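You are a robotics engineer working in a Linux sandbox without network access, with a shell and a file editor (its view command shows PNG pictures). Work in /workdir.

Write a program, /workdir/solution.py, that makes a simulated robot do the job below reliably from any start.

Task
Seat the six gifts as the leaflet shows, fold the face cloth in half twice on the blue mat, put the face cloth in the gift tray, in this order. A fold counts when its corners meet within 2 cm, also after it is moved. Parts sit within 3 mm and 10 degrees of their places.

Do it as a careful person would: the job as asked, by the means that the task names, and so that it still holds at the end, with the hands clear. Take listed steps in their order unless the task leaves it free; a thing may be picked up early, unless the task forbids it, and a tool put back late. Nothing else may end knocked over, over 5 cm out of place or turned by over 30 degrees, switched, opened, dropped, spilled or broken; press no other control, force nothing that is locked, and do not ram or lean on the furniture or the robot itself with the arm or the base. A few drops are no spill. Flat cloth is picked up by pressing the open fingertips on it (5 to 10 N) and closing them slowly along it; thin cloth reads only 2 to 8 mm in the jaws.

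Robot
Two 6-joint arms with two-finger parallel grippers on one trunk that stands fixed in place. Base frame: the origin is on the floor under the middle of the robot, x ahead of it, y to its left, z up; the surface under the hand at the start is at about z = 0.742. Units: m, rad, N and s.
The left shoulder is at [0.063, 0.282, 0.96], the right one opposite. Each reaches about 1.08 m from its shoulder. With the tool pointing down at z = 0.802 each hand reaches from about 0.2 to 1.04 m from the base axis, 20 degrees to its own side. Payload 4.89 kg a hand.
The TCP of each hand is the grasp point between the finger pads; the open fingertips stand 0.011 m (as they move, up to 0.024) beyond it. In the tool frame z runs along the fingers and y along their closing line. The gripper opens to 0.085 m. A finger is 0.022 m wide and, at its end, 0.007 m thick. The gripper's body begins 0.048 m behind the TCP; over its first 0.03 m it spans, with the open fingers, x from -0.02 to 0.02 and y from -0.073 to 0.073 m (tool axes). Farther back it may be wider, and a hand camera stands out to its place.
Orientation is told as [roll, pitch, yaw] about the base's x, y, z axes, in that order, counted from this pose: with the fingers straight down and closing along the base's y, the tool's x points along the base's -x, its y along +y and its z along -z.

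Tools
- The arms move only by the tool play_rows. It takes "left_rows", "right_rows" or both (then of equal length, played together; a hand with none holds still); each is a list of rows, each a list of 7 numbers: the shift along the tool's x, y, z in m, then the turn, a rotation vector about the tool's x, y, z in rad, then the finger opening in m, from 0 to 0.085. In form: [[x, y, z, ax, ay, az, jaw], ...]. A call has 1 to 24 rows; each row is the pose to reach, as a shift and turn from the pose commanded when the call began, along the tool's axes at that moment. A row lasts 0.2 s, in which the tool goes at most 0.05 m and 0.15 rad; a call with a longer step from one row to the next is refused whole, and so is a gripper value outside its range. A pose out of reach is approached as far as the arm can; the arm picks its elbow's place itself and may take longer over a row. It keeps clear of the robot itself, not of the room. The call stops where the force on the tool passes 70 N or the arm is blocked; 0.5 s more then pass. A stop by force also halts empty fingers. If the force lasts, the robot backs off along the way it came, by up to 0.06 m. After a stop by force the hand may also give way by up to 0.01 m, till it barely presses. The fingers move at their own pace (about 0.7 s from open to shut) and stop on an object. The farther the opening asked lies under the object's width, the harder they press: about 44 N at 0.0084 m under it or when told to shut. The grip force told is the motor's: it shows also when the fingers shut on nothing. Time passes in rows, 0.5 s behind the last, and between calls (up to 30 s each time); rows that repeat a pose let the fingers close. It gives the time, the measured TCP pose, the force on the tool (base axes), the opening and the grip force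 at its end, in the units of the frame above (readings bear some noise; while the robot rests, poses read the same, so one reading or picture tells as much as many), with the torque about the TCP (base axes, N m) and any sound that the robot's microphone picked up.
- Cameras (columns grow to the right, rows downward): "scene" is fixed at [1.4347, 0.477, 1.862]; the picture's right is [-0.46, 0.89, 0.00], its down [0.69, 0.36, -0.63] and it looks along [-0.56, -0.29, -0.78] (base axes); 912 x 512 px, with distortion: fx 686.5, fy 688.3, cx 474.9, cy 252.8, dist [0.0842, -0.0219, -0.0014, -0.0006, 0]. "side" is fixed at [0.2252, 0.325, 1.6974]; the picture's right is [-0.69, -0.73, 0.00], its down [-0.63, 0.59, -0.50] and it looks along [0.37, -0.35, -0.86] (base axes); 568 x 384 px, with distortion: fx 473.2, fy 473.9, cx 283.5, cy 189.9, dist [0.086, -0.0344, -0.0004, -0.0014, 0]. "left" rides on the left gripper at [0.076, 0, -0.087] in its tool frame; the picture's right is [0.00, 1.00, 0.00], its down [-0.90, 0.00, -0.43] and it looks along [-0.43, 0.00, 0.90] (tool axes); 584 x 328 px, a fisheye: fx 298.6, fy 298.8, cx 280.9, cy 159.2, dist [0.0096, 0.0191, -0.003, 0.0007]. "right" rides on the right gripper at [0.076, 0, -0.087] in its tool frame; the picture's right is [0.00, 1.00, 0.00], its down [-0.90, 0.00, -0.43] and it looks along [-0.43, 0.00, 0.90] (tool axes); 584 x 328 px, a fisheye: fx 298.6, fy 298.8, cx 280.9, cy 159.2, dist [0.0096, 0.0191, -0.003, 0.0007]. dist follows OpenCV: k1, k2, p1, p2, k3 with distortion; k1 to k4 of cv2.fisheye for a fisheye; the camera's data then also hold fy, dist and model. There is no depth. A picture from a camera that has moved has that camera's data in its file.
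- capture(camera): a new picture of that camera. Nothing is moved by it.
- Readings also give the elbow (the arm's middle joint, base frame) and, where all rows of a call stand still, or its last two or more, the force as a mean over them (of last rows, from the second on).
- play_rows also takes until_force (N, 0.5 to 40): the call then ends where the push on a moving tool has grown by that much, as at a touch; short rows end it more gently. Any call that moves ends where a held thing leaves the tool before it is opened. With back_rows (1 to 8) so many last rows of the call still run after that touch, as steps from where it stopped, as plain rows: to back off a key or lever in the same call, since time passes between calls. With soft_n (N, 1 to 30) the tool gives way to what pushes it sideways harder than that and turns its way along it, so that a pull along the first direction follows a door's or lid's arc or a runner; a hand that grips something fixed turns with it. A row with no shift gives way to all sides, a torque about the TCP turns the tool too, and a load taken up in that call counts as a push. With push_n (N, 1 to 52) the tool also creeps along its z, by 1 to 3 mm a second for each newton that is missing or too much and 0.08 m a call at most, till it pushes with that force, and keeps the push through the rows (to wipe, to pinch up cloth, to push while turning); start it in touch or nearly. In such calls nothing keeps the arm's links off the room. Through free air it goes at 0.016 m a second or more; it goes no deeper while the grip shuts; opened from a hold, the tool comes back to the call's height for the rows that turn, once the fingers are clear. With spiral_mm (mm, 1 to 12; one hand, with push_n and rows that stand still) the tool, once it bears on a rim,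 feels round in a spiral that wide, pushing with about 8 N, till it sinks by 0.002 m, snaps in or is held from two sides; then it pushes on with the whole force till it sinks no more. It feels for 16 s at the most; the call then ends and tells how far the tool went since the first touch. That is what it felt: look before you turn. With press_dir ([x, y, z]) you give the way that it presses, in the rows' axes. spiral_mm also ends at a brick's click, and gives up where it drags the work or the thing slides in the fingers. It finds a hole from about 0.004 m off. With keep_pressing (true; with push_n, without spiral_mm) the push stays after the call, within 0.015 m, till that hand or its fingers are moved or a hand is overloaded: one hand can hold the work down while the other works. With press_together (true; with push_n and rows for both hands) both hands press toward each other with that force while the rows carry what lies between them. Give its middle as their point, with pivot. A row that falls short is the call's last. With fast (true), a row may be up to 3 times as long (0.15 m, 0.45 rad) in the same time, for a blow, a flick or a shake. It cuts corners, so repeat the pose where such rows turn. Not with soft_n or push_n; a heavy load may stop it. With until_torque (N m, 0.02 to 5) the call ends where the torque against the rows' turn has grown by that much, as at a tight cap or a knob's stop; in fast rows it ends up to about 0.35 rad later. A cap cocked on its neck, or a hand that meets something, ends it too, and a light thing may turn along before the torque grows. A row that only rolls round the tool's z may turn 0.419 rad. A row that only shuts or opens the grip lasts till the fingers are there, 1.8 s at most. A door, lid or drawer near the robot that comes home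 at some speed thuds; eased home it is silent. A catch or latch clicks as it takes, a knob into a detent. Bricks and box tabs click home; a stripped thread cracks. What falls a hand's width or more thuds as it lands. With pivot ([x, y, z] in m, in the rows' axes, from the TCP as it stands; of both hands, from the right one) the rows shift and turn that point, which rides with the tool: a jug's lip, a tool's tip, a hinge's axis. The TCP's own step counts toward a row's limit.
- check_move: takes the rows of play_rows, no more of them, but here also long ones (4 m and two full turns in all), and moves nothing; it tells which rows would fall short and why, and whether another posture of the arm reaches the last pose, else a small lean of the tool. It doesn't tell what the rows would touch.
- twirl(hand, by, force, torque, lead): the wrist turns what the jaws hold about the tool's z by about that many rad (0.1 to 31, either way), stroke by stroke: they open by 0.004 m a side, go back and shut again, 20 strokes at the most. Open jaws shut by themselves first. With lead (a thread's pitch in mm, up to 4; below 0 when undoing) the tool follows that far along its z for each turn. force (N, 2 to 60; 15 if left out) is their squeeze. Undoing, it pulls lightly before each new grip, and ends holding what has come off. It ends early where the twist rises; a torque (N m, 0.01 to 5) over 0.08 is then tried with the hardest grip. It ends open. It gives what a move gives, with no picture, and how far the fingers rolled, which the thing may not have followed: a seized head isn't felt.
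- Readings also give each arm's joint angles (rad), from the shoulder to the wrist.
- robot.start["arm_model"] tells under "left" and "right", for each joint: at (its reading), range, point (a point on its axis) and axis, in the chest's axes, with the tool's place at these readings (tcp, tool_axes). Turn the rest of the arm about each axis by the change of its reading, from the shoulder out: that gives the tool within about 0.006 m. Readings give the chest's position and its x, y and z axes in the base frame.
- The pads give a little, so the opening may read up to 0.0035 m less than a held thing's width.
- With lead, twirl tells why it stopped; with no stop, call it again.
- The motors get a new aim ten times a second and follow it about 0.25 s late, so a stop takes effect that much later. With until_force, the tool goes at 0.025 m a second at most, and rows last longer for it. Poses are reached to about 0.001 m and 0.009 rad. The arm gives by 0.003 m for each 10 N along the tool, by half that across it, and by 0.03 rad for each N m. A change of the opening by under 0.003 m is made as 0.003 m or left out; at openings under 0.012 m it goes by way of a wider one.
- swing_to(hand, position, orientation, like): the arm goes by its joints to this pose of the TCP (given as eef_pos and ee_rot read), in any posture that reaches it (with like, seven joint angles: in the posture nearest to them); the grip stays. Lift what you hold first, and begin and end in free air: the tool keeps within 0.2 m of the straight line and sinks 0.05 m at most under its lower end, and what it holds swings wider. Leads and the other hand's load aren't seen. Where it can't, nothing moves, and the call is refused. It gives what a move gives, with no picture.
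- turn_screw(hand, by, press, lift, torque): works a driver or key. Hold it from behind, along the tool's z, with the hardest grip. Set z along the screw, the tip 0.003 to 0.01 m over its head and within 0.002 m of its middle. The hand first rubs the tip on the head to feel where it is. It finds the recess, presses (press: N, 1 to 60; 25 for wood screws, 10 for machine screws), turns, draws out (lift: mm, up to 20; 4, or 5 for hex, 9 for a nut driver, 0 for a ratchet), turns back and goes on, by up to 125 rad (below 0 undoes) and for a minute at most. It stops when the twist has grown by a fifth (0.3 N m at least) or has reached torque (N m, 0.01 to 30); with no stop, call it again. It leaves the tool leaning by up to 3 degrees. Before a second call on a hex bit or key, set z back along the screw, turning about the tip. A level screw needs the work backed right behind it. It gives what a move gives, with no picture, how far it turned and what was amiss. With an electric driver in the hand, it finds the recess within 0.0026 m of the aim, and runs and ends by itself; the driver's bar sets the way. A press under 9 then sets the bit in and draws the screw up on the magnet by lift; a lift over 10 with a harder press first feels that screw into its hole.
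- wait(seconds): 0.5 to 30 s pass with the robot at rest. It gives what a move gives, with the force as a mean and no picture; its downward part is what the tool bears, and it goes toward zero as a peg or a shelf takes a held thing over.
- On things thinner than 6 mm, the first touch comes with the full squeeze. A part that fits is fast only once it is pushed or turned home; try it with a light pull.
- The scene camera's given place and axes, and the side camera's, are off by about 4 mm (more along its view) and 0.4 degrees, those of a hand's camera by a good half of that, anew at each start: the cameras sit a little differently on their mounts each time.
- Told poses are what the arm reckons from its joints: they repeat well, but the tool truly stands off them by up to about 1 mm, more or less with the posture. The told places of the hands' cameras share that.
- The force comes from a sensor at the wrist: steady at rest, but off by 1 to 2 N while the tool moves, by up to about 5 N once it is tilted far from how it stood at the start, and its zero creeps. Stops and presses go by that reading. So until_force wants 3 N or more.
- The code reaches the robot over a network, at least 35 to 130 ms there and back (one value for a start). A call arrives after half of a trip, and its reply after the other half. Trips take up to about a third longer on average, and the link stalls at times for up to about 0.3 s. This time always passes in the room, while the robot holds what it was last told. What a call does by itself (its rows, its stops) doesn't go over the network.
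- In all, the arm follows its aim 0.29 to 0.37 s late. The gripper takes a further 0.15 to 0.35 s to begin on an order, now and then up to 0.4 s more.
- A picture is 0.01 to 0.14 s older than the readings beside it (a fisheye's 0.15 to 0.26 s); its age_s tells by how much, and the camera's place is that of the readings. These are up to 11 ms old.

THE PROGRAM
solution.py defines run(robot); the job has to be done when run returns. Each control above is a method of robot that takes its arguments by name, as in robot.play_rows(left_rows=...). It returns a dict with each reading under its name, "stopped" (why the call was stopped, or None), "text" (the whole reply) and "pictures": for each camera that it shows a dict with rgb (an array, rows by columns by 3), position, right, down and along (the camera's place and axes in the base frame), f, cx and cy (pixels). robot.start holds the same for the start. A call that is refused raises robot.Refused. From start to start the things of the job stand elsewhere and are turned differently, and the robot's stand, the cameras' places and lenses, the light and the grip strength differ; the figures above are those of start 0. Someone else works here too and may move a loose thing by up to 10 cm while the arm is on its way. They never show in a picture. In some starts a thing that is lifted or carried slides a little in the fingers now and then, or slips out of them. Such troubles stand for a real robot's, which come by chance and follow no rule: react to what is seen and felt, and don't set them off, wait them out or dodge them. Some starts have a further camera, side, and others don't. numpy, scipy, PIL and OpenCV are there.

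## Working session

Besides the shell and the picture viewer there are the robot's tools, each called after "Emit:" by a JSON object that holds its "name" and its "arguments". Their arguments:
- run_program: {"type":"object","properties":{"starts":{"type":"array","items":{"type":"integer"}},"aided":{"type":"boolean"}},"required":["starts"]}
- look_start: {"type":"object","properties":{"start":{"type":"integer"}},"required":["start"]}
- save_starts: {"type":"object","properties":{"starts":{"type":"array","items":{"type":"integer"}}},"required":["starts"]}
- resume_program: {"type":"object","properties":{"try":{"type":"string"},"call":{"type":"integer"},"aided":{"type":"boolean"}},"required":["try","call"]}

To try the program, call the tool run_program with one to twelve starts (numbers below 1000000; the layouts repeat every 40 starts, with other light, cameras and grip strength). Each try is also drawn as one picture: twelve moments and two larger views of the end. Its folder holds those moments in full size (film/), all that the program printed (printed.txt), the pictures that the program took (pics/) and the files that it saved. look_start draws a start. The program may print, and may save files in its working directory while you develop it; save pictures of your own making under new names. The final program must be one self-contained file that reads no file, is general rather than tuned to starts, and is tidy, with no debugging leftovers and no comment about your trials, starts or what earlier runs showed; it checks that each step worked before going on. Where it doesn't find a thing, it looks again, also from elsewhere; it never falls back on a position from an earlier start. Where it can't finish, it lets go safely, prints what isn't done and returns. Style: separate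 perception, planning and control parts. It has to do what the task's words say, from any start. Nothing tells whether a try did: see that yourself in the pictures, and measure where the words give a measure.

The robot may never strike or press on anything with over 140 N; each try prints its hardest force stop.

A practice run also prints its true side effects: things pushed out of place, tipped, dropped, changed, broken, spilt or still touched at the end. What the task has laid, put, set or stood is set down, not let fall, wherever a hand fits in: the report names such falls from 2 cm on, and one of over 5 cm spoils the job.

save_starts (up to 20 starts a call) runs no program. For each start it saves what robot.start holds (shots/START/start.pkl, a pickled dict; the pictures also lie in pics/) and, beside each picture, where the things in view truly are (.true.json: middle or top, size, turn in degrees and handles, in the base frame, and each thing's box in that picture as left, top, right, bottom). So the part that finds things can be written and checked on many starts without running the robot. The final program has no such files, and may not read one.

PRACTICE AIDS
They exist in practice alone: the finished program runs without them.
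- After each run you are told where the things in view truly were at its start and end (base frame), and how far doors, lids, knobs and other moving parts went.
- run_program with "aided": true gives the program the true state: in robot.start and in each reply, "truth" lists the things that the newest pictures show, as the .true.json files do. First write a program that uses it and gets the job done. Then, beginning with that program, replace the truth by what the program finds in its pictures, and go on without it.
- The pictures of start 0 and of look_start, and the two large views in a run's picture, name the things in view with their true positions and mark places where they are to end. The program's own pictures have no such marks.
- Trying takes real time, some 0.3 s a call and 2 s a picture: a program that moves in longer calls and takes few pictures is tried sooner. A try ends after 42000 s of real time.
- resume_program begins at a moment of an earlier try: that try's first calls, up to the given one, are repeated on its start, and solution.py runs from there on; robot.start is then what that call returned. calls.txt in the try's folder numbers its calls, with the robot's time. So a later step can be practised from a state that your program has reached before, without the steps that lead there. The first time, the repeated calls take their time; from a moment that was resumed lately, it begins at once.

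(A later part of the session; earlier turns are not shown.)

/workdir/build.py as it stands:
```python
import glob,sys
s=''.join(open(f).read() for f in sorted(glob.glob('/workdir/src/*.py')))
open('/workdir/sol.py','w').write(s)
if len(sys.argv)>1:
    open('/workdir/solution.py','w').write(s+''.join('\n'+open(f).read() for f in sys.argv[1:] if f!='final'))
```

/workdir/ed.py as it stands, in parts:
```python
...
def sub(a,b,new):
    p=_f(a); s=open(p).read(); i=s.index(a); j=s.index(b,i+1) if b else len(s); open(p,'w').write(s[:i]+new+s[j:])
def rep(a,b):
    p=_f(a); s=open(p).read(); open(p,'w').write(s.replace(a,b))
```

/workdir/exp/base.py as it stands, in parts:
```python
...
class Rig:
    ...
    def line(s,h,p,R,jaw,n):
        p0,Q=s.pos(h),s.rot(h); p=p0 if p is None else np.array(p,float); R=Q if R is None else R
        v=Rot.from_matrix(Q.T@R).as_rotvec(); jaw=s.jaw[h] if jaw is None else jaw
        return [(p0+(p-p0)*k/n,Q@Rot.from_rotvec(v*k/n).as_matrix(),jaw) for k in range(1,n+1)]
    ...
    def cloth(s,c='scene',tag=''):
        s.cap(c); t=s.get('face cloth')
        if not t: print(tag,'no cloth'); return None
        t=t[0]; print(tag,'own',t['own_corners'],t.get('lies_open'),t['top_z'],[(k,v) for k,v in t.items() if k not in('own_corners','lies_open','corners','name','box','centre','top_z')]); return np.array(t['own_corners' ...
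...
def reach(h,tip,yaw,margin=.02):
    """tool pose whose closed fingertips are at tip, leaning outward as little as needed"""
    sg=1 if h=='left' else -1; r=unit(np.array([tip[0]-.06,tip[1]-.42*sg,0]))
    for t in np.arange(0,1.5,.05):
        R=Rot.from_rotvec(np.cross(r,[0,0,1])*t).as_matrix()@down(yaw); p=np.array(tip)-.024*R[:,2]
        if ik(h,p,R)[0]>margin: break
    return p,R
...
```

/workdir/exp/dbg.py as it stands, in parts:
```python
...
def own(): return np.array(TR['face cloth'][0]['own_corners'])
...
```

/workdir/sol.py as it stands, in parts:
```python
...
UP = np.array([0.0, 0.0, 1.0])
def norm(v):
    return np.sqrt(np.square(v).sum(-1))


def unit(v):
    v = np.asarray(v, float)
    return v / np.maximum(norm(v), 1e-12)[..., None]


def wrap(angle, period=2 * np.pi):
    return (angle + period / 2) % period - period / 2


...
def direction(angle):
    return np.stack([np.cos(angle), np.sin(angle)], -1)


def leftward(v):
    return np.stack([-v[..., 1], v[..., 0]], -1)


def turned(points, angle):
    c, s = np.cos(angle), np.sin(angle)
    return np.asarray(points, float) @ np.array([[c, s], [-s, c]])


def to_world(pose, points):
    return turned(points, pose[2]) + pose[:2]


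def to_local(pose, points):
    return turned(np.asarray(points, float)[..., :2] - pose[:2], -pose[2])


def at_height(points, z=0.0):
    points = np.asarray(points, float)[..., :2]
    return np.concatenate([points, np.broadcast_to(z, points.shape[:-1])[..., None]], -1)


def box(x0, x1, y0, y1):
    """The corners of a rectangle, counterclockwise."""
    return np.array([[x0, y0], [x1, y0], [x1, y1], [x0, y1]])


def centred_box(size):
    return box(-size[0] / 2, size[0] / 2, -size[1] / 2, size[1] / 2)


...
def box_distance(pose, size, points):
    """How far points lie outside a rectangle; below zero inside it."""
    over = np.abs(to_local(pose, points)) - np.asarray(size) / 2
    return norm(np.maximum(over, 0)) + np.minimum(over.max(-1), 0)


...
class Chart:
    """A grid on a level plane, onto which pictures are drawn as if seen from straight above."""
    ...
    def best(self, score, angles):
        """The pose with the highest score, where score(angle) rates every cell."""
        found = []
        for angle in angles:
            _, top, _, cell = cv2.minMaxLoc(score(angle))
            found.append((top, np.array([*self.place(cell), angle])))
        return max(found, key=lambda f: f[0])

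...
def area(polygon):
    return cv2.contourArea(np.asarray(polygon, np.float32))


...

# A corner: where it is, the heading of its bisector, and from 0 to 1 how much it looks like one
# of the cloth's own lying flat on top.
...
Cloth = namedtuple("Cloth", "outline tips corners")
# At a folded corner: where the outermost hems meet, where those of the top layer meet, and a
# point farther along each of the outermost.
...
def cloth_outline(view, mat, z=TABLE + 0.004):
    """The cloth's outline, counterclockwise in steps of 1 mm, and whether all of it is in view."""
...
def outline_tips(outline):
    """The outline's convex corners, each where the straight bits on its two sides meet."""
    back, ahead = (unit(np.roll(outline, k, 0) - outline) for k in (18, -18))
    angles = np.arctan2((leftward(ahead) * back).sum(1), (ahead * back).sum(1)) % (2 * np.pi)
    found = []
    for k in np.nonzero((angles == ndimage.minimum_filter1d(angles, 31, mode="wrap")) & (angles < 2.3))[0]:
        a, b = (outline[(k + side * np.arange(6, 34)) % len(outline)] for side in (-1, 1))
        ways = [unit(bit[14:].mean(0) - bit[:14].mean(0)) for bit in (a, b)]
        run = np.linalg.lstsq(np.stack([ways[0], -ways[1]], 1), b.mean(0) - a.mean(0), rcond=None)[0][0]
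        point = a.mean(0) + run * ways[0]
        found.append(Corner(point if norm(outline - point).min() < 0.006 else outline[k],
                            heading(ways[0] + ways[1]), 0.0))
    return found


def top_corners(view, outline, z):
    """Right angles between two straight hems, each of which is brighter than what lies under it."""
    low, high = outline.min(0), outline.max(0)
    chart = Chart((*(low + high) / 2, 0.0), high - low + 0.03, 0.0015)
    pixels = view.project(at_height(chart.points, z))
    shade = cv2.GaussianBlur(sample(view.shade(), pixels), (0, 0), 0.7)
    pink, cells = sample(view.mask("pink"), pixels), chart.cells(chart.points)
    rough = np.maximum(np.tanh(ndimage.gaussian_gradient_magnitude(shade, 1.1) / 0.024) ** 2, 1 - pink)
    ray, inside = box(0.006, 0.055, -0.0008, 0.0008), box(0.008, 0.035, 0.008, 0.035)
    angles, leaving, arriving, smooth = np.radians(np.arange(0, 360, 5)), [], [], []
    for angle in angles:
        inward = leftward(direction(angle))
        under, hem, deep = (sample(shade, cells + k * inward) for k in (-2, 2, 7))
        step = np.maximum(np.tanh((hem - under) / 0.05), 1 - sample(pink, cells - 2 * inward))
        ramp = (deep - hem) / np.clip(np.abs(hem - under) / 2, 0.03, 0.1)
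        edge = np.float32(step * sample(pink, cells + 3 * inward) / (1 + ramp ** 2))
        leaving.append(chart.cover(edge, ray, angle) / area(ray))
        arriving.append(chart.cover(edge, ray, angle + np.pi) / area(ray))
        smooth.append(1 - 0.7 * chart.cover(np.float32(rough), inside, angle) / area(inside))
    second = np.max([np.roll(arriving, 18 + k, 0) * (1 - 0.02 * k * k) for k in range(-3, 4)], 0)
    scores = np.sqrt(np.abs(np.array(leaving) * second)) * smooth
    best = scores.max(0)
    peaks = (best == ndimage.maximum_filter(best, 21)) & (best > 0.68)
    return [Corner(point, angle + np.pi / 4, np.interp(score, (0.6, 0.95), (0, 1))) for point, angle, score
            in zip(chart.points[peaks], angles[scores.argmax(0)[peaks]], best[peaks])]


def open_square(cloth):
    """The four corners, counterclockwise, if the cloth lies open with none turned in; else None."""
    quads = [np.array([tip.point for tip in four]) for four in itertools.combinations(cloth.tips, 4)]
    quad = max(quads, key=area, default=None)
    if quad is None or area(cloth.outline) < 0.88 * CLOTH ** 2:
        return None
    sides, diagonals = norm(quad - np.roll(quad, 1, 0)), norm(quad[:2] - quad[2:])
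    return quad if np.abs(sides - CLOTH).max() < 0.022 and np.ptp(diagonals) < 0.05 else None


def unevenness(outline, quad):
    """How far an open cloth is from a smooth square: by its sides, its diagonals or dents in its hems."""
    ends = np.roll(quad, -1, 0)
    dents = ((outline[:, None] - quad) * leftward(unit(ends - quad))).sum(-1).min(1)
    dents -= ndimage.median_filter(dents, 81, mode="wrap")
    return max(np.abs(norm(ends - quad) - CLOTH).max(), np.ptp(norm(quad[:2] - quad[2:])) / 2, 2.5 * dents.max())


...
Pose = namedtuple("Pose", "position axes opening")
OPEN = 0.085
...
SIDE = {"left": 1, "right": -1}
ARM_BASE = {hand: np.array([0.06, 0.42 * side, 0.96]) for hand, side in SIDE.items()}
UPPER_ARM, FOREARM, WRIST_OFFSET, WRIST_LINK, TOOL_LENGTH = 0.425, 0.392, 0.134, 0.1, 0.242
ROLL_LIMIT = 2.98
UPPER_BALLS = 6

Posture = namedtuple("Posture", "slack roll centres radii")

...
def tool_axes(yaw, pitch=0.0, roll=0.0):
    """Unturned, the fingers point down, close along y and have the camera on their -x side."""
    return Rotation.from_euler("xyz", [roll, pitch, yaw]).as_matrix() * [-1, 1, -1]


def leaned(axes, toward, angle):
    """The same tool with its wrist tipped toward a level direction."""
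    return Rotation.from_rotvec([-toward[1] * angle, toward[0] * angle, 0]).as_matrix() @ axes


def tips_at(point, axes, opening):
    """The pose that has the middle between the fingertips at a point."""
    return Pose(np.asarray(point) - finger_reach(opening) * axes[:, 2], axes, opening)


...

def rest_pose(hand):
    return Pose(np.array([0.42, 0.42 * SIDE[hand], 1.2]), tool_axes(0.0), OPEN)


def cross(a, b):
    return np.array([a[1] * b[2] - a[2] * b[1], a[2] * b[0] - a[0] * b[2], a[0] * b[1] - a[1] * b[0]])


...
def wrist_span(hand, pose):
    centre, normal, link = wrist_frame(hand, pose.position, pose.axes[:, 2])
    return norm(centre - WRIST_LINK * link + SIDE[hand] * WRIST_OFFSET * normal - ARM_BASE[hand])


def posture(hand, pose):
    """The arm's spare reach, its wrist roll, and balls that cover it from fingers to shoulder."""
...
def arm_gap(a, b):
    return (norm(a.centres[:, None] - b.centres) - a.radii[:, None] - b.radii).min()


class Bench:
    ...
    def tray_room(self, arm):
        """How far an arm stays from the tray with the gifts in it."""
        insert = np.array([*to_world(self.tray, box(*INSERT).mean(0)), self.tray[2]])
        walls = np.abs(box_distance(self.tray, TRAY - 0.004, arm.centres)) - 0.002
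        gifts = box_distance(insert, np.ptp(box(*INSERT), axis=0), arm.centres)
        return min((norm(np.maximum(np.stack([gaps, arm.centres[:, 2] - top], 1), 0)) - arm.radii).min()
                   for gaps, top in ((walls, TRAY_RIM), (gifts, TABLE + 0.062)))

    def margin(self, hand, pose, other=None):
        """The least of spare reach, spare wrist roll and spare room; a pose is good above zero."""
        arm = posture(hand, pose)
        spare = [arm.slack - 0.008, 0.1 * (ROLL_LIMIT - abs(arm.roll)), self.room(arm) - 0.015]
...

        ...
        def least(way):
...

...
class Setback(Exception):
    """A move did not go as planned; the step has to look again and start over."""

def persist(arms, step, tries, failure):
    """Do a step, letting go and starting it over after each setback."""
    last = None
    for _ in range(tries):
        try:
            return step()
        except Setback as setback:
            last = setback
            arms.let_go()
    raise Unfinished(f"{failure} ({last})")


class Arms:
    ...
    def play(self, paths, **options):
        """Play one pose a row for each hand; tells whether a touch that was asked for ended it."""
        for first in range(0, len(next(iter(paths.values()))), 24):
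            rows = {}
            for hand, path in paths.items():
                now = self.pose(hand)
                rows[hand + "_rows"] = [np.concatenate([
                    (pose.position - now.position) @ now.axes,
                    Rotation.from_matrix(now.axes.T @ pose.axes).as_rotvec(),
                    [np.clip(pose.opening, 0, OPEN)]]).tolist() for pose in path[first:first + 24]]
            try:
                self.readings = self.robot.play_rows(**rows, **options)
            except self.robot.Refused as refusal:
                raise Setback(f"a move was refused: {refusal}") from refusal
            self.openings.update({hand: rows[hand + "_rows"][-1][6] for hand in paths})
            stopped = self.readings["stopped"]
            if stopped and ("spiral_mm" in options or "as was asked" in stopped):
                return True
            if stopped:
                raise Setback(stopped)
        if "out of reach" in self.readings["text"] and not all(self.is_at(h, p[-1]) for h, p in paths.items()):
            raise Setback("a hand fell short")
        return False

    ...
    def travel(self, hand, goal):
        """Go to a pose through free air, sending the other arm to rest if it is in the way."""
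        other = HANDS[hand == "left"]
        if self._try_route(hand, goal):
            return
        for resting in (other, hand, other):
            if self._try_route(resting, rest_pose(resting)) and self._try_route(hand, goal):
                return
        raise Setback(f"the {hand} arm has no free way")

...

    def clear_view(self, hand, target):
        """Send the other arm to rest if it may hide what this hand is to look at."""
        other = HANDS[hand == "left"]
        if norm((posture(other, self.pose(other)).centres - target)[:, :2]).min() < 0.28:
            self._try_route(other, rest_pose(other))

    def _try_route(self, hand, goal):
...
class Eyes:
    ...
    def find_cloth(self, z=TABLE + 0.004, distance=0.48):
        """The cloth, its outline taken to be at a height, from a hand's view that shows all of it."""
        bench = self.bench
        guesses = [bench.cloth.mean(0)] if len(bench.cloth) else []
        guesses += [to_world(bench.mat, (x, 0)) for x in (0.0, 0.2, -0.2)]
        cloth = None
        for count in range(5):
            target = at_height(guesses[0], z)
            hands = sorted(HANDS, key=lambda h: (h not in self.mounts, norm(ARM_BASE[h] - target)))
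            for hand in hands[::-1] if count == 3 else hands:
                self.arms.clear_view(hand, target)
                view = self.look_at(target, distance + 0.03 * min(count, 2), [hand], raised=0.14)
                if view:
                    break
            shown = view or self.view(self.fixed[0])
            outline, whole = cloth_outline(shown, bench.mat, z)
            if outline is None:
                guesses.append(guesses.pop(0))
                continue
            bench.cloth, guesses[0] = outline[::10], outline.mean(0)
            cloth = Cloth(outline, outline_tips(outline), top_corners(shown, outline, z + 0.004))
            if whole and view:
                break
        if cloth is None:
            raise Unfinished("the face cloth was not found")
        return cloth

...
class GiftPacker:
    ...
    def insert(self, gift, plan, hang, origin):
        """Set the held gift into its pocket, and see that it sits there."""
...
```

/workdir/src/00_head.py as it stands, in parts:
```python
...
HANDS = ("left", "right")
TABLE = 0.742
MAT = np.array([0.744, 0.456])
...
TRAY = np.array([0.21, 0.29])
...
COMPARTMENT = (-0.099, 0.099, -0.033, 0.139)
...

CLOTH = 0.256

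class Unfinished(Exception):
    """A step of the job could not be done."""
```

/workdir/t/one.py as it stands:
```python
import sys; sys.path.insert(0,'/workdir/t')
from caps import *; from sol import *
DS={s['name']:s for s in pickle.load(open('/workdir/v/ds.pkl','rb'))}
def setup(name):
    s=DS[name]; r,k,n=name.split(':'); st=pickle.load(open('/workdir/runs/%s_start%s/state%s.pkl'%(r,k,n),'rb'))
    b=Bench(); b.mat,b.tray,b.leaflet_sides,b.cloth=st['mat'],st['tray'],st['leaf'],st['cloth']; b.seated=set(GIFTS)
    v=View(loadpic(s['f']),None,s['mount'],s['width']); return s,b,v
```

```bash
cd /workdir && cat t/hem2.py | head -40; echo; cat t/hem.py | head -30; echo; cat t/ds.py; echo; cat t/plan.py | head -30; nproc; cat t/caps.py
```

```text
import sys; sys.path.insert(0,'/workdir/t')
from caps import *; from sol import *
from scipy.optimize import minimize
R=pickle.load(open('/workdir/v/hem.pkl','rb'))
def feat(r):
    la,lb=r['a'].likeness,r['b'].likeness; fa,fb=la*np.exp(-(r['ea']/.4)**2),lb*np.exp(-(r['eb']/.4)**2)
    return dict(one=1,e=r['e'].mean(),st=r['st'].mean(),short=max(0,.245-r['L'])*10,long=max(0,r['L']-.262)*10,near=np.exp(-((r['L']-.25)/.015)**2),lmax=max(la,lb),lmin=min(la,lb),fmax=max(fa,fb),fmin=min(fa,fb),tip=r['ta']+r['tb'],bu=abs(r['bu']),fs=fa+fb,ls=la+lb,
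      blunt=sum(max(0,r['a'+k]-1.3) for k in 'ab' if r[k].likeness==0))
for s in R:
    D={}
    for r in s['rows']: D.setdefault(frozenset((id(r['a']),id(r['b']))),[]).append(r)
    s['rows']=[max(v,key=lambda r:r['e'].mean()+.2*feat(r)['fs']) for v in D.values()]
rows=[r for s in R for r in s['rows']]; y=np.array([r['good']<.025 for r in rows]); print(len(R),len(rows),y.sum(),'states with a good pair',sum(any(r['good']<.025 for r in s['rows']) for s in R))
def fit(keys):
    X=np.array([[feat(r)[k] for k in keys] for r in rows]); w=minimize(lambda w:np.logaddexp(0,-(2*y-1)*(X@w)).sum()+.02*w@w,np.zeros(len(keys))).x
    top=[]
    for s in R:
        if s['rows']:
            p=[1/(1+np.exp(-np.dot([feat(r)[k] for k in keys],w))) for r in s['rows']]; top.append((max(p),s['rows'][np.argmax(p)]['good']))
    top=np.array(top); print(dict(zip(keys,w.round(1).tolist())),'loss %.0f'%np.logaddexp(0,-(2*y-1)*(X@w)).sum(),'top good',(top[:,1]<.025).sum(),(top[:,1]<.045).sum(),[(int(((top[:,0]>a)&(top[:,0]<=b)&(top[:,1]<.025)).sum()),int(((top[:,0]>a)&(top[:,0]<=b)).sum())) for a,b in ((0,.05),(.05,.15),(.15,.3),(.3,.6),(.6,1))])
fit([k for k in feat(rows[0]) if k not in('fs','ls')]); fit('one e short long fs ls'.split()); fit('one e short long fs ls blunt near'.split()); fit('one e short long ls near'.split()); fit('one short long fs ls near'.split())
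C={id(r[k]):(r[k].likeness,r['t'+k],r['a'+k],r['d'+k]) for r in rows for k in 'ab'}; C=np.array(list(C.values()))
for lo,hi in ((0,.3),(.3,.5),(.5,.7),(.7,.85),(.85,1)):
    print(lo,hi,[('tip' if t else 'inner',int((m&(C[:,3]<.02)).sum()),int(m.sum())) for t in (1,0) for m in [(C[:,0]>lo)&(C[:,0]<=hi)&(C[:,1]==t)]])
for lo,hi in ((0,1.),(1,1.3),(1.3,1.6),(1.6,1.9),(1.9,3)):
    m=(C[:,0]==0)&(C[:,2]>lo)&(C[:,2]<=hi); print('plain tip angle',lo,hi,(m&(C[:,3]<.02)).sum(),(m&(C[:,3]<.04)).sum(),m.sum())

import sys; sys.path.insert(0,'/workdir/t')
from caps import *; from sol import *
def maps(view,outline,z):
    low, high = outline.min(0), outline.max(0)
    chart = Chart((*(low + high) / 2, 0.0), high - low + 0.03, 0.0015)
    pixels = view.project(at_height(chart.points, z))
    shade = cv2.GaussianBlur(sample(view.shade(), pixels), (0, 0), 0.7)
    pink, cells = sample(view.mask("pink"), pixels), chart.cells(chart.points)
    E=[];S=[]
    for angle in np.radians(np.arange(0, 360, 5)):
        inward = leftward(direction(angle))
        under, hem, deep = (sample(shade, cells + k * inward) for k in (-2, 2, 7))
        step = np.maximum(np.tanh((hem - under) / 0.05), 1 - sample(pink, cells - 2 * inward))
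        ramp = (deep - hem) / np.clip(np.abs(hem - under) / 2, 0.03, 0.1)
        S.append(np.float16(step * sample(pink, cells + 3 * inward))); E.append(np.float16(S[-1] / (1 + ramp ** 2)))
    return chart,np.array(E),np.array(S)
def arc(a,b,bulge,n=40):
    t=np.linspace(.06,.94,n); way=unit(b-a); L=norm(b-a)
    return a+t[:,None]*(b-a)+(bulge*L*t*(1-t))[:,None]*leftward(way), heading(way)+np.arctan(bulge*(1-2*t)), L*(1+bulge**2/6)
if __name__=='__main__':
  R=[]
  for s in pickle.load(open('/workdir/v/ds.pkl','rb')):
    if s['open']>.93: continue
    v=View(loadpic(s['f']),None,s['mount'],s['width']); ol=cloth_outline(v,s['mat'])[0]; T=outline_tips(ol); W=top_corners(v,ol,TABLE+.008)
    ch,E,S=maps(v,ol,TABLE+.008); E=ndimage.maximum_filter(np.float32(E),(1,3,3)); S=ndimage.maximum_filter(np.float32(S),(1,3,3))
    C=[(c,float(any(norm(c.point-t.point)<.012 for t in T))) for c in W]+[(t,1.) for t in T if all(norm(c.point-t.point)>=.012 for c in W)]
    K=s['K'][:,:2]; rows=[]
    def ang(c):
        k=norm(ol-c.point).argmin(); return np.arccos(unit(ol[(k+30)%len(ol)]-ol[k])@unit(ol[k-30]-ol[k]))
    for (a,ta),(b,tb) in itertools.permutations(C,2):

"""dataset of spreading states -> v/ds.pkl"""
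import sys,re; sys.path.insert(0,'/workdir/t')
from caps import *; from dev import get
from sol import *
out=[]
for d in sorted(glob.glob('/workdir/runs/0*')):
    if int(d.split('/')[-1][:3])<23 or not os.path.exists(d+'/caps.pkl'): continue
    C,F=caps(d); F=F[-len(C):]; L=open(d+'/log.txt').read().split('\n')
    for c,f in zip(C,F):
        k=[i for i,l in enumerate(L) if l.startswith('[%d '%c['n']) and '] cloth' in l]; t=get(c['truth'] or [],'face cloth')
        if not k or not t or 'scene' in f or (k[0]+1<len(L) and re.search(r'\] (F1b|F2|END)',L[k[0]+1])): continue
        out.append(dict(name=d[-12:].split('/')[-1].replace('_start',':')+':%d'%c['n'],f=f,mount=c['mount'],width=c['width'],mat=c['mat'],tray=c['tray'],K=np.array(t[0]['own_corners']),open=t[0]['lies_open']))
pickle.dump(out,open('/workdir/v/ds.pkl','wb')); print(len(out),np.histogram([o['open'] for o in out],[0,.3,.4,.5,.6,.8,1.1])[0])

import sys,time; sys.path.insert(0,'/workdir')
from dev import *
from sol import *
def bench_of(s):
    T=truth(s); b=Bench(); m=get(T,'blue mat')[0]; tr=[t for t in get(T,'gift tray') if 'centre' in t][0]
    b.mat=np.array([*m['top'][:2],np.radians(m['yaw'])]); b.tray=np.array([*tr['centre'][:2],np.radians(tr['yaw'])])
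    if to_local(b.mat,b.tray)[0]>0: b.mat[2]=wrap(b.mat[2]+np.pi)
    b.leaflet_sides=(-1,); S=get(T,'guest soap')
    for g in GIFTS:
        t=S.pop() if 'soap' in g.name else get(T,g.name)[0]; b.loose[g]=Spot(np.array([*t['centre'][:2],np.radians(t['yaw'])]),TABLE)
    return b
if __name__=='__main__':
  now={h:rest_pose(h) for h in HANDS}
  for s in range(40):
    b=bench_of(s); fav=set(); o=''; t0=time.time()
    for g in GIFTS:
        p=plan_transfer(b,g,b.loose[g],b.pocket(g),now,fav)
        if p: fav.add(p.hand); o+=f' {p.hand[0]}{p.pitch or ""}'
        else: o+=' STAGE' if plan_staging(b,g,b.loose[g],now,fav) else ' FAIL'
        del b.loose[g]; b.seated.add(g)
    print(s,o,round(time.time()-t0,1),end=' | ')
2
import sys,glob,pickle,os
sys.path.insert(0,'/workdir')
from dev import loadpic,montage
import numpy as np
def caps(d):
    out=[]; f=open(d+'/caps.pkl','rb')
    while True:
        try: out.append(pickle.load(f))
        except EOFError: break
    F=[x for x in sorted(glob.glob(d+'/pics/*.png'),key=lambda x:int(os.path.basename(x).split('_')[0])) if '/000_' not in x]
    return out,F
if __name__=='__main__':
    C,F=caps(sys.argv[1]); print(len(C),len(F))
    for c,f in list(zip(C,F))[int(sys.argv[2]):int(sys.argv[3])]:
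        print(c['n'],os.path.basename(f),c['who'][-2],c['tray'],[(t['centre'],t['yaw']) for t in c['truth'] if t['name']=='gift tray' and 'centre' in t])
```

```bash
cd /workdir && python t/ev.py 035 F1 F2 END
```

```text
F1 123:231 d,i  37  15 lead   9  14 v  -3   2 bottom moved  -1   0 w [4.0, 5.0] F [1.4, 3.6] sl 0.60
F1 123:415 d,i  37  26 lead  10  14 v   1   4 bottom moved   0  -2 w [5.0, 5.0] F [3.2, 1.2] sl 0.30
F1 123:676 d,i  37  15 lead   7  10 v   0  -5 bottom moved  -4   0 w [4.3, 5.0] F [3.2, 1.7] sl 0.30
F1 126:157 d,i  37  26 lead   7  12 v  -7   5 bottom moved   0   0 w [4.0, 7.3] F [2.5, 2.5] sl 0.00
F1 126:339 d,i  37  20 lead  13   9 v  -1   1 bottom moved   0  -1 w [4.0, 4.5] F [3.6, 1.3] sl 0.00
F1 129:245 d,i  41  20 lead   8   8 v  -5   1 bottom moved   0   0 w [8.7, 5.3] F [3.8, 1.8] sl 0.00
F1 129:488 d,i  37  20 lead  14  14 v  -1   3 bottom moved   1   1 w [4.6, 6.5] F [3.4, 2.2] sl 0.00
F1 129:629 d,i  41  26 lead  14  14 v  -5   8 bottom moved   1   1 w [8.4, 8.4] F [3.4, 3.4] sl 0.00
F1 134:157 d,i  37  26 lead  10  13 v -12   7 bottom moved   0   0 w [6.8, 5.3] F [3.1, 4.6] sl 0.00
F2 123:256 d,i  47  60 lead0   9  14 pin  23 u   0   9  10 -12 v   1   0  -3 -10 w [11.6] F [1.4] sl 0.00 spread  24 
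F2 123:449 d,i  54  35 lead0   9  10 pin  24 u   0   5  24  15 v   0   4   6   5 w [12.9] F [2.2] sl 0.00 spread  25 
F2 123:702 d,i  54  60 lead0   7  10 pin  25 u   0   8  12  -9 v   0   2  -3   2 w [7.9] F [2.0] sl 0.00 spread  21 
F2 126:219 d,i  40  48 lead0   7   9 pin  14 u   0   6   7  -8 v   0  -3  -9  -6 w [6.5] F [3.1] sl 0.00 spread  16 
F2 126:360 d,i  40  60 lead0  13   9 pin  12 u   1  12  12  -1 v   0  -1   3   3 w [6.7] F [2.2] sl 0.00 spread  13 
F2 129:281 d,i  47  60 lead0   8   8 pin  13 u   0   7   7 -10 v   0  -3  -3   1 w [9.9] F [3.9] sl 0.00 spread  17 
F2 129:511 d,i  40  48 lead0  14  14 pin  19 u   0  10  24  10 v   0   1  -2  -8 w [7.2] F [3.3] sl 0.00 spread  24 
F2 129:677 d,i  47  35 lead0   9   8 pin  20 u   0   7  13  -6 v   1   0  -4  -2 w [7.6] F [1.4] sl 0.00 spread  18 
F2 134:222 d,i  47  60 lead0  10   9 pin  14 u   0  10   6  -8 v   0  -9  -5  -2 w [10.6] F [2.6] sl 0.00 spread  19 
END 123:303 side 1 d,i  50  35 du -13   7   4   2 dv  -3  -1   1   3 w [10.9] F [3.2] spread  14  32 off -16   1 
END 123:494 side 3 d,i  43  50 du  -2  -4   3   3 dv  -6 -12   9   8 w [8.3] F [1.0] spread  19  33 off   0 -12 
END 123:733 side 3 d,i  50  35 du   1   4  -2  -3 dv  -2  -4   1   5 w [13.2] F [0.9] spread  23  24 off   1 -11 
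END 126:257 side 1 d,i  50  35 du -15   7   4   4 dv   4  -1  -1  -2 w [10.7] F [2.1] spread  14  31 off  -6   5 
END 126:382 side 3 d,i  50  35 du   0   1   0   0 dv  -1  -2   0   3 w [12.7] F [1.3] spread  13  16 off   1 -10 
END 134:257 side 1 d,i  43  50 du -10   4   2   4 dv  -3   3   1  -1 w [9.5] F [1.4] spread  13  24 off -11   5 
```

```bash
cd /workdir && rm -rf src_old2 && cp -r src src_old2 && cat ed.py && python - <<'EOF'
from ed import *
rep('CLOTH = 0.256','CLOTH = 0.25')
sub('# A corner: where it is','# At a folded corner','''# A corner: where it is, the heading of its bisector, half its angle, how likely it is one of the
# cloth's own, and whether it shows as a right angle that lies flat on top.
Corner = namedtuple("Corner", "point inward half likeness flat")
# The cloth's outline, the outline's convex corners, and all corners that may be the cloth's own.
Cloth = namedtuple("Cloth", "outline tips corners")
''')
rep('''        found.append(Corner(point if norm(outline - point).min() < 0.006 else outline[k],
                            heading(ways[0] + ways[1]), 0.0))
''','''        angle = np.arccos(np.clip(unit(a[24] - outline[k]) @ unit(b[24] - outline[k]), -1, 1))
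        found.append(Corner(point if norm(outline - point).min() < 0.006 else outline[k],
                            heading(a[24] + b[24] - 2 * outline[k]), angle / 2,
                            np.interp(angle, (1, 2), (0.9, 0.35)), False))
''')
rep('''    return [Corner(point, angle + np.pi / 4, np.interp(score, (0.6, 0.95), (0, 1))) for point, angle, score
            in zip(chart.points[peaks], angles[scores.argmax(0)[peaks]], best[peaks])]
''','''    return [Corner(point, angle + np.pi / 4, np.pi / 4, np.interp(score, (0.66, 0.95), (0, 0.9)), True)
            for point, angle, score in zip(chart.points[peaks], angles[scores.argmax(0)[peaks]], best[peaks])]


def describe_cloth(view, outline, z):
    ends, corners = outline_tips(outline), top_corners(view, outline, z + 0.004)
    for tip in ends:
        same = [k for k, corner in enumerate(corners) if norm(corner.point - tip.point) < 0.012]
        for k in same:
            corners[k] = corners[k]._replace(likeness=max(corners[k].likeness, tip.likeness))
        corners += [] if same else [tip]
    return Cloth(outline, ends, corners)
''')
rep('''    return quad if np.abs(sides - CLOTH).max() < 0.022 and''','''    return quad if np.abs(sides - CLOTH).max() < 0.025 and''')
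rep('''    return max(np.abs(norm(ends - quad) - CLOTH).max(), np.ptp''','''    return max(CLOTH + 0.004 - norm(ends - quad).min(), np.ptp''')
rep('0.88 * CLOTH ** 2','0.9 * CLOTH ** 2')
rep('''            cloth = Cloth(outline, outline_tips(outline), top_corners(shown, outline, z + 0.004))''','''            cloth = describe_cloth(shown, outline, z)''')
sub('def rest_pose(hand):','def cross(','''def rest_pose(hand, stage=0):
    """Where a hand waits; with each stage it is farther out of the other's way."""
    x, y = REST_PLACES[stage]
    return Pose(np.array([x, y * SIDE[hand], 1.2]), tool_axes(0.0), OPEN)


''')
rep('''UPPER_BALLS = 6
''','''UPPER_BALLS = 6
REST_PLACES = ((0.42, 0.42), (0.33, 0.58), (0.2, 0.7))
''')
sub('        for resting in (other, hand, other):','    def clear_view','''        for resting, stage in ((other, 0), (hand, 0), (other, 0), (other, 1), (other, 2)):
            if self._try_route(resting, rest_pose(resting, stage)) and self._try_route(hand, goal):
                return
        raise Setback(f"the {hand} arm has no free way")

    def clear_way(self, hand, way):
        """Send the other arm to rest if it stands near these poses."""
        other, arms = HANDS[hand == "left"], [posture(hand, pose) for pose in way]

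        def gap():
            beside = posture(other, self.pose(other))
            return min(arm_gap(arm, beside) for arm in arms)

        for stage in range(len(REST_PLACES)):
            if gap() < 0.04:
                self._try_route(other, rest_pose(other, stage))
        if gap() < 0.01:
            raise Setback(f"the {other} arm is in the way")

''')
rep('''def persist(arms''','''class Slip(Setback):
    """A held thing has left the fingers."""


def persist(arms''')
rep('''                raise Setback(stopped)''','''                raise (Slip if "left the tool" in stopped else Setback)(stopped)''')
EOF
cat > src/45_plan_cloth.py <<'EOF'
# A knot of a stroke on the cloth: the fingertips' place, the heading along which they close, their
# opening, the wrist's tilt toward that heading, and whether the tool may lean to gain reach.
Knot = namedtuple("Knot", "point heading opening tilt loose", defaults=(0.0, 0.0, True))
# A stroke takes hold of the cloth with a kind of grip, may lift it clear, leads it somewhere and
# leaves it there.
Stroke = namedtuple("Stroke", "grip take lift lead leave", defaults=([], [], []))
# How a hand does a stroke: on which side its camera is, and its pitch about the closing line.
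STYLES = [(side, pitch) for pitch in (0.0, 0.15, -0.15, 0.3, -0.3, 0.45, -0.45) for side in (1, -1)]

PINCH = 0.05
# A grip at a corner stands this far from the hem beside it.
GRIP_INSET = 0.018
CLOTH_HOVER = TABLE + 0.085
# The first fold puts the upper layer this far toward the end that stays down in the second, to
# make up for the shorter way of the inner layers round the second crease.
LAYER_LEAD = 0.011
# How far short of its goal the fingers stop with a scooped hem, which unrolls when they open.
FIRST_SHORT, SECOND_SHORT = 0.035, 0.044
SCOOP_DEPTH = {1: 0.037, 2: 0.043, 4: 0.052}
SCOOP_INSET = {1: 0.019, 2: 0.058, 4: 0.035}
SCOOP_PRESS = {1: 0.0013, 2: 0.0013, 4: 0.0013}
SECOND_BRUSH = [0.04, 0.08, 0.0]
NUDGE_HEIGHT = {2: 0.0075, 4: 0.017}


def knot_pose(hand, knot, style):
    side, pitch = style
    axes = leaned(tool_axes(knot.heading + side * np.pi / 2, pitch), direction(knot.heading), knot.tilt)
    home = unit((ARM_BASE[hand] - knot.point)[:2])
    for lean in np.arange(0, 0.81 if knot.loose else 0.01, 0.04):
        tool = leaned(axes, home, lean)
        rise = 0.011 * abs(tool[2, 0]) + knot.opening / 2 * (abs(tool[2, 1]) - abs(axes[2, 1]))
        pose = tips_at(knot.point + UP * rise, tool, knot.opening)
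        if wrist_span(hand, pose) < UPPER_ARM + FOREARM - 0.012:
            break
    return pose


def narrowed(stroke, share):
    """A stroke that makes only a share of its move from the end of its lift to the start of its lead."""
    shift = (1 - share) * (stroke.lift[-1].point - stroke.lead[0].point)
    lead, leave = ([knot._replace(point=knot.point + shift) for knot in part] for part in stroke[-2:])
    return stroke._replace(lead=lead, leave=leave)


class Handling(namedtuple("Handling", "slant strokes styles")):
    """A stroke and a style for one hand or both; slant tells how far from upright the tools are."""

    def poses(self, *parts):
        return {hand: [knot_pose(hand, knot, self.styles[hand]) for part in parts for knot in getattr(stroke, part)]
                for hand, stroke in self.strokes.items()}


def stroke_options(bench, hand, stroke):
    """Each style in which a hand can do a stroke, the most upright first, with the arm's postures."""
    _, take, lift, lead, leave = stroke
    knots = take[1::-1] + take[-1:] + lift + lead[::-1 - len(lead) // 12 * 3][::-1] + leave[-1:]
    knots += narrowed(stroke, 0.0).lead[:0:-2] if lift else []
    other = HANDS[hand == "left"]
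    resting = posture(other, rest_pose(other, -1))
    for style in STYLES:
        arms = []
        for knot in knots:
            pose = knot_pose(hand, knot, style)
            arm = posture(hand, pose)
            if bench.margin(hand, pose, resting) < 0 or bench.tray_room(arm) < 0:
                break
            if arms and abs(arm.roll - arms[-1].roll) > np.pi:
                break
            arms.append(arm)
        else:
            yield style, arms


def plan_handling(bench, strokes):
    """The most upright way for the hands to do their strokes together, or None."""
    first, *other = [stroke_options(bench, hand, stroke) for hand, stroke in strokes.items()]
    first = list(itertools.islice(first, None if other else 1))
    choices = [(sum(abs(style[1]) for style, _ in choice), choice)
               for choice in (itertools.product(first, *other) if first else ())]
    for total, choice in sorted(choices, key=lambda c: c[0]):
        styles, arms = zip(*choice)
        if not other or min(map(arm_gap, *arms)) > 0.02:
            return Handling(total, strokes, dict(zip(strokes, styles)))
    return None


def slant(plan):
    return np.inf if plan is None else plan.slant


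def cheapest(rated):
    """Of pairs of a cost and a plan or None, the plan for which cost and slant are least."""
    return min(rated, key=lambda pair: pair[0] + slant(pair[1]), default=(0, None))[1]


def best_hand(bench, stroke):
    """The stroke done by the hand that stays most nearly upright in it, or None."""
    hands = sorted(HANDS, key=lambda hand: norm(ARM_BASE[hand] - stroke.take[0].point))
    return min((plan_handling(bench, {hand: stroke}) for hand in hands), key=slant)


def pinch_grip(point, inward):
    """Above a point, open on the cloth there, and shut; this takes the top layer alone."""
    return Stroke("pinch", [
        Knot(at_height(point, CLOTH_HOVER), inward, PINCH, 0.0, False),
        Knot(at_height(point, TABLE + 0.007), inward, PINCH, 0.0, False),
        Knot(at_height(point + 0.4 * PINCH * direction(inward), TABLE + 0.004), inward, 0.0, 0.0, False)])


def scoop_grip(edge, inward, layers):
    """The inner finger rests on the layers while the outer one, on the mat, pushes them up to it."""
    knots, way, thickness = [], direction(inward), 0.0038 * layers
    depth = SCOOP_DEPTH[layers]
    for opening in np.linspace(depth + 0.012, thickness + 0.005, 14):
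        tilt = np.arcsin((thickness + 0.0013 - SCOOP_PRESS[layers]) / (opening + 0.007))
        point = edge + (depth - opening / 2 * np.cos(tilt)) * way
        z = TABLE + thickness - SCOOP_PRESS[layers] - opening / 2 * np.sin(tilt)
        knots.append(Knot(at_height(point, z), inward, opening, -tilt, False))
    return Stroke("scoop", [knots[0]._replace(point=at_height(knots[0].point, CLOTH_HOVER)), *knots,
                            knots[-1]._replace(opening=0.0)])


def brush_knots(last, way, opening=0.035, length=0.08, rise=0.0):
    """The fingers open and brush the hem that they held, which lies folded back, out flat."""
    return [last._replace(point=last.point + shift, opening=opening)
            for shift in (at_height(0.012 * way), at_height(length * way, rise))]


def arc_knots(start, end, height=0.065):
    """From a knot over an arc to a point, where the tool is upright."""
    return [Knot(start.point + (end - start.point) * (t / 2 + (1 - np.cos(np.pi * t)) / 4)
                 + UP * height * np.sin(np.pi * t), start.heading, 0.0, start.tilt * (1 - t))
            for t in np.linspace(0, 1, 17)[1:]]


def first_fold_strokes(square, hands, toward):
    """Corners 0 and 3 of the square go onto 1 and 2; toward is 1 to lead to 3's side, else -1."""
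    strokes, across = {}, unit(square[2] - square[1])
    for hand, held, met, side in zip(hands, square[[0, 3]], square[[1, 2]], (1, -1)):
        way, inset = unit(met - held), SCOOP_INSET[1] * side * across
        grip = scoop_grip(held + inset, heading(way), 1)
        end = met + inset - FIRST_SHORT * way + toward * LAYER_LEAD * across
        lead = arc_knots(grip.take[-1], at_height(end, TABLE + 0.018))
        strokes[hand] = grip._replace(lead=lead, leave=brush_knots(lead[-1], way, 0.03, 0.042, 0.012))
    return strokes


def strip_of(square, toward):
    """The corners after the first fold: the free ones, first that which moves next, then the crease's."""
    creased = (square[:2].mean(0), square[2:].mean(0))[::-toward]
    return np.array([*square[1:3][::toward], *creased])


def stack_of(strip):
    """The corners after the second fold: that at which all four meet, then along the ends of the strip."""
    return np.array([strip[1], strip[2], strip[2:].mean(0), strip[:2].mean(0)])


def second_fold_stroke(strip):
    way = unit(strip[1] - strip[0])
    inset = SCOOP_INSET[2] * leftward(way) * np.sign(leftward(way) @ (strip[3] - strip[0]))
    skew = way * ((strip[3] - strip[0]) @ way) * SCOOP_INSET[2] / norm(strip[3] - strip[0])
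    grip = scoop_grip(strip[0] + inset + skew, heading(way), 2)
    lead = arc_knots(grip.take[-1], at_height(strip[1] + inset - skew - SECOND_SHORT * way, TABLE + 0.03))
    return grip._replace(lead=lead, leave=brush_knots(lead[-1], way, *SECOND_BRUSH))


def plan_nudge(bench, point, shift, layers):
    """How the shut fingertips slide the top layer of the folded cloth along, or None."""
    z = TABLE + NUDGE_HEIGHT[layers]
    path = [at_height(*spot) for spot in ((point, CLOTH_HOVER), (point, z), (point + shift, z),
                                          (point + shift, z + 0.015), (point + shift, z + 0.03))]
    strokes = ([Knot(spot, heading(shift) + turn, loose=False) for spot in path] for turn in (0.0, np.pi / 2))
    return min((best_hand(bench, Stroke("touch", knots[:2], [], knots[2:3], knots[3:])) for knots in strokes),
               key=slant)


def raising_stroke(stack):
    """Scoop up the folded cloth where its four hems lie on each other, and raise it on end."""
    way = unit(stack[1] - stack[0])
    grip = scoop_grip(stack[0] + SCOOP_INSET[4] * unit(stack[3] - stack[0]), heading(way), 4)
    held = grip.take[-1]._replace(loose=True)
    return grip._replace(lead=[held._replace(point=held.point + at_height(run * way, rise))
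                               for run, rise in ((0.015, 0.05), (0.06, 0.12), (0.09, 0.18))])


def stow_stroke(stack, place):
    """Lift the folded cloth and lay it down so that its corners are those of the place."""
    stroke = raising_stroke(stack)
    held, last = stroke.lead[-1], raising_stroke(place).take[-1]._replace(loose=True)
    down = [last._replace(point=last.point + at_height((run - 0.005) * direction(last.heading), 0.008 + rise))
            for run, rise in ((0.1, 0.17), (0.1, 0.115), (0.05, 0.07), (0.015, 0.025), (0.0, 0.0))]
    over = [held._replace(point=held.point + t * (down[0].point - held.point),
                          heading=held.heading + t * wrap(last.heading - held.heading)) for t in (1 / 3, 2 / 3)]
    opened = Knot(down[-1].point + UP * 0.006, last.heading, 0.045, held.tilt + 0.35)
    return stroke._replace(lead=stroke.lead + over + down,
                           leave=[opened, opened._replace(point=opened.point + UP * 0.08)])


Stowing = namedtuple("Stowing", "slant handling place")


def plan_stowing(bench, stack):
    """How one hand takes the folded cloth to the tray and where its corners will be, or None."""
    rated, middle = [], to_world(bench.tray, box(*COMPARTMENT).mean(0))
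    for turn in wrap(bench.tray[2] + np.pi / 2 * np.arange(4) - heading(stack[1] - stack[0])):
        place = middle + turned(stack - stack.mean(0), turn)
        plan = best_hand(bench, stow_stroke(stack, place))
        rated.append((0.03 * abs(turn), plan and Stowing(plan.slant, plan, place)))
    return cheapest(rated)


Folding = namedtuple("Folding", "slant handling strip")


def plan_folding(bench, square):
    """How to do both folds and then get at the corners, with side 3-0 of the square going first."""
    if box_distance(bench.mat, MAT, strip_of(square, 1)).max() > -0.01:
        return None
    plans = []
    for toward in (1, -1):
        strip = strip_of(square, toward)
        later = slant(best_hand(bench, second_fold_stroke(strip)))
        if np.isfinite(later):
            later += slant(best_hand(bench, raising_stroke(stack_of(strip))))
        if np.isfinite(later):
            first = min((plan_handling(bench, first_fold_strokes(square, hands, toward))
                         for hands in (HANDS, HANDS[::-1])), key=slant)
            plans += [Folding(first.slant + 2 * later, first, strip)] if first else []
    return min(plans, key=slant, default=None)


def folding_places(bench):
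    """Squares on the free part of the mat, those best within both arms' reach first."""
    rated = []
    for centre in Chart(bench.mat, MAT - CLOTH, 0.02).points.reshape(-1, 2):
        for angle in bench.mat[2] + np.radians(np.arange(0, 360, 15)):
            square = to_world(np.array([*centre, angle]), centred_box((CLOTH, CLOTH)))
            if box_distance(bench.mat, MAT, square).max() > -0.035:
                continue
            if box_distance(bench.tray, TRAY, np.linspace(square, np.roll(square, 1, 0), 6)).min() < 0.045:
                continue
            far = np.array([norm(square - ARM_BASE[hand][:2]) for hand in HANDS]) - (0, 0.06, 0.06, 0)
            stretch = min(max(far[0, :2].max(), far[1, 2:].max()), max(far[1, :2].max(), far[0, 2:].max()))
            rated.append((max(stretch, 0.8) + 0.1 * stretch - 0.05 * np.cos(angle)
                          + 0.2 * abs(to_local(bench.mat, centre)[1]), square))
    return [square for _, square in sorted(rated, key=lambda r: r[0])]


def plan_workplace(bench):
    """The square on which the cloth is best spread out for folding."""
    rated = []
    for square in folding_places(bench):
        plan = plan_folding(bench, square)
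        rated += [(plan.slant, square)] if plan else []
        if slant(plan) == 0 or len(rated) == 10:
            break
    if not rated:
        raise Unfinished("there is no room within reach to fold the face cloth")
    return min(rated, key=lambda r: r[0])[1]


def free_room(bench, point):
    """How far a point lies inside the part of the mat that the tray leaves free."""
    return min(-box_distance(bench.mat, MAT, point), box_distance(bench.tray, TRAY, point) + 0.02)


def lay_strokes(grips, end, way):
    """Lift the cloth clear by one grip or two, and draw it down onto the mat, going that way to the end.

    Of two grips the first comes to the left of the way, and they are a hem's length apart.
    """
    hang, span = (0.2, CLOTH - 0.02) if len(grips) == 2 else (0.29, 0.0)
    middle = np.mean([grip.take[-1].point for grip in grips], 0)
    raised, strokes = middle + UP * 0.5 * hang, []
    down = [at_height(end - run * way, TABLE + height) for run, height in (
        (hang + 0.04, hang + 0.05), (0.7 * hang + 0.035, 0.7 * hang), (0.05, 0.03), (0.0, 0.011))]
    for grip, out in zip(grips, (leftward(way), -leftward(way))):
        held = grip.take[-1]
        arm = (held.point - middle)[:2]
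        twist = wrap(heading(out) - heading(arm) if span else heading(way) - held.heading)
        turn = twist + wrap(heading(way) - held.heading - twist, np.pi)
        slack = np.clip(norm(arm) - 0.005, 0.0, 0.1) * unit(arm)
        lift = [Knot(raised + t * (down[0] - raised) + at_height(turned(slack, t * twist), 0.2 * t * (1 - t)),
                     held.heading + t * turn) for t in np.linspace(0, 1, 4)]
        lead = [Knot(point + at_height(span / 2 * out), held.heading + turn) for point in down]
        strokes.append(grip._replace(lift=lift, lead=lead, leave=brush_knots(lead[-1], way)))
    return strokes


def plan_drag(bench, grips, centre):
    """How one hand lays the cloth out by the first of the grips that it can do, or None."""
    lines = []
    for way, back in itertools.product(direction(bench.mat[2] + np.arange(12) * np.pi / 6), (0.08, 0.14)):
        tail = centre - back * way
        stretch = max(norm(tail + 0.05 * way - ARM_BASE[hand][:2]) for hand in HANDS)
        if free_room(bench, tail) > 0.06 and free_room(bench, tail + 0.34 * way) > 0.03:
            lines.append((min(free_room(bench, tail), 0.12) - max(stretch, 0.8), tail + 0.29 * way, way))
    for grip in grips:
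        if not best_hand(bench, grip):
            continue
        inward = direction(grip.take[0].heading)
        for _, end, way in sorted(lines, key=lambda line: -line[0] - 0.02 * line[2] @ inward):
            plan = best_hand(bench, *lay_strokes([grip], end, way))
            if plan:
                return plan
    return None


def plan_spread(bench, grips, square):
    """How both hands lay the cloth on the square by the ends of a hem, or None."""
    rated = []
    flap = np.mean([0.058 if grip.grip == "pinch" else FIRST_SHORT for grip in grips])
    for hands in (HANDS, HANDS[::-1]):
        if not plan_handling(bench, dict(zip(hands, grips))):
            continue
        for k, order in itertools.product(range(4), (1, -1)):
            hem, way = square[[k, k - 1]].mean(0), unit(square[k] - square[k - 3])
            strokes = lay_strokes(grips[::order], hem - flap * way, way)
            twist = max(abs(stroke.lift[-1].heading - stroke.lift[0].heading) for stroke in strokes)
            if twist < 2.9 and any(direction(stroke.lead[0].heading) @ way > 0 for stroke in strokes):
                rated.append((0.1 * twist - 2 * min(0.04, free_room(bench, hem - 0.29 * way)),
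                              plan_handling(bench, dict(zip(hands[::order], strokes)))))
    return cheapest(rated)


def plan_relaying(bench, quad, square):
    """How both hands scoop up a hem of the cloth that lies open and lay it smooth on the square."""
    rated = []
    for a, b in zip(quad, np.roll(quad, -1, 0)):
        inset = GRIP_INSET * unit(b - a)
        grips = [scoop_grip(point, heading(b - a) + np.pi / 2, 1) for point in (a + inset, b - inset)]
        rated.append((30 * max(0.0, CLOTH - norm(b - a)), plan_spread(bench, grips, square)))
    return cheapest(rated)


def hem_grip(corner, side):
    """A grip that folds up the hem on one side of a corner."""
    hem = corner.inward + side * corner.half
    edge, inward = corner.point + GRIP_INSET * direction(hem), hem - side * np.pi / 2
    if corner.flat:
        return pinch_grip(edge + (0.006 + PINCH / 2) * direction(inward), inward)
    return scoop_grip(edge, inward, 1)._replace(grip="grope")


def hem_between(a, b, outline):
    """How likely two corners are the ends of one hem, and the grips for that hem."""
    runs, guesses = np.linspace(0.04, CLOTH - 0.035, 30)[:, None], []
    for sides in itertools.product((1, -1), repeat=2):
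        one, other = (c.point + runs * direction(c.inward + side * c.half) for c, side in zip((a, b), sides))
        guesses.append((norm(one - other[::-1]).min(), sides))
    fit = np.interp(norm(a.point - b.point) / CLOTH, (0.4, 0.8, 0.94, 1.04, 1.09), (0.3, 0.8, 1, 1, 0), left=0)
    outside = np.mean(norm(np.linspace(a.point, b.point, 20)[:, None] - outline[::3]).min(1) < 0.012)
    return (a.likeness * b.likeness * fit * (0.6 + 0.4 * outside),
            [hem_grip(corner, side) for corner, side in zip((a, b), min(guesses)[1])])


def pinch_near(outline, target, inward):
    """The pinch nearest to a target in which both open fingers stand on the cloth, or None."""
    ring = np.float32(outline[::3])
    spots = turned([(x, y) for x in (-PINCH / 2, PINCH / 2) for y in (-0.006, 0.006)], inward)
    points = Chart((*target, inward), (0.11, 0.11), 0.003).points.reshape(-1, 2)
    for point in points[np.argsort(norm(points - target))]:
        if all(cv2.pointPolygonTest(ring, tuple(point + spot), True) > 0.004 for spot in spots):
            return pinch_grip(point, inward)
    return None


def single_grips(cloth, chance):
    """Grips for one hand: at the cloth's own corners, at what sticks out, or where it is nearest."""
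    outline, middle = cloth.outline, cloth.outline.mean(0)
    if area(outline) > 0.33 * CLOTH ** 2:
        for corner in sorted(cloth.corners, key=lambda c: chance() - c.likeness):
            yield from (hem_grip(corner, side) for side in (1, -1) if corner.likeness > 0.55)
    nearest = outline[norm(outline).argmin()]
    ends = sorted(cloth.tips, key=lambda tip: chance() + norm(tip.point) - 4 * norm(tip.point - middle))
    for (point, inward, *_), turn in itertools.product(
            ends + [(nearest, heading(middle - nearest)), (middle, 0.0)], (0.0, 0.8, -0.8, 1.6)):
        yield from filter(None, [pinch_near(outline, point, inward + turn)])


def plan_unfolding(bench, cloth, square, chance):
    """The next move toward a flat cloth; chance varies the choice so that no failure repeats."""
    corners = cloth.corners if area(cloth.outline) > 0.33 * CLOTH ** 2 else []
    hems = [hem_between(*pair, cloth.outline) for pair in itertools.combinations(corners, 2)]
    hems = sorted(((score * (1 + chance()), grips) for score, grips in hems), key=lambda hem: -hem[0])
    plans = ((-3 * score, plan_spread(bench, grips, square)) for score, grips in hems[:8] if score > 0.15)
    return (cheapest(itertools.islice((pair for pair in plans if pair[1]), 3))
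            or plan_drag(bench, single_grips(cloth, chance), square.mean(0)))


EOF
python build.py && cat > t/unf.py <<'EOF'
import sys,time; sys.path.insert(0,'/workdir/t')
from one import *
from multiprocessing import Pool
WP={}
def one(name):
    try: s,b,v=setup(name)
    except FileNotFoundError: return None
    key=name.rsplit(':',1)[0]
    if key not in WP: WP[key]=plan_workplace(b)
    ol=cloth_outline(v,s['mat'])[0]; c=describe_cloth(v,ol,TABLE+.004); t=time.time(); K=s['K'][:,:2]
    if open_square(c) is not None: return name,'open',bool(plan_relaying(b,open_square(c),WP[key])),time.time()-t,s['open']
    p=plan_unfolding(b,c,WP[key],lambda:0)
    if not p: return name,'none',0,time.time()-t,s['open']
    D=[norm(K-x.take[1].point[:2]) for x in p.strokes.values()]
    good=max(d.min() for d in D)<.05 and (len(D)==1 or (D[0].argmin()-D[1].argmin())%2==1)
    return name,'+'.join(sorted(x.grip for x in p.strokes.values())),good,time.time()-t,s['open']
if __name__=='__main__':
    R=[r for r in Pool(2).map(one,[n for n in DS if n[:3]>='031'],8) if r]
    for k in sorted({r[1] for r in R}): X=[r for r in R if r[1]==k]; print(k,len(X),'good',sum(r[2] for r in X),'time %.1f max %.1f'%(np.mean([r[3] for r in X]),max(r[3] for r in X)),'open %.2f'%np.mean([r[4] for r in X]),[r[0] for r in X] if k=='none' else '')
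EOF
time python t/unf.py
```

```text
import glob
def _f(a):
    F=[f for f in sorted(glob.glob('/workdir/src/*.py')) if a in open(f).read()]; assert len(F)==1 and open(F[0]).read().count(a)==1,(a,F); return F[0]
def sub(a,b,new):
    p=_f(a); s=open(p).read(); i=s.index(a); j=s.index(b,i+1) if b else len(s); open(p,'w').write(s[:i]+new+s[j:])
def rep(a,b):
    p=_f(a); s=open(p).read(); open(p,'w').write(s.replace(a,b))
grope 2 good 2 time 0.4 max 0.7 open 0.34 
grope+grope 4 good 3 time 0.8 max 1.0 open 0.40 
grope+pinch 43 good 40 time 1.3 max 3.0 open 0.47 
open 21 good 21 time 1.1 max 1.5 open 0.97 
pinch 40 good 31 time 0.1 max 0.9 open 0.30 
pinch+pinch 48 good 34 time 1.2 max 3.1 open 0.54 
real	2m39.386s
user	4m55.728s
sys	0m9.336s
```

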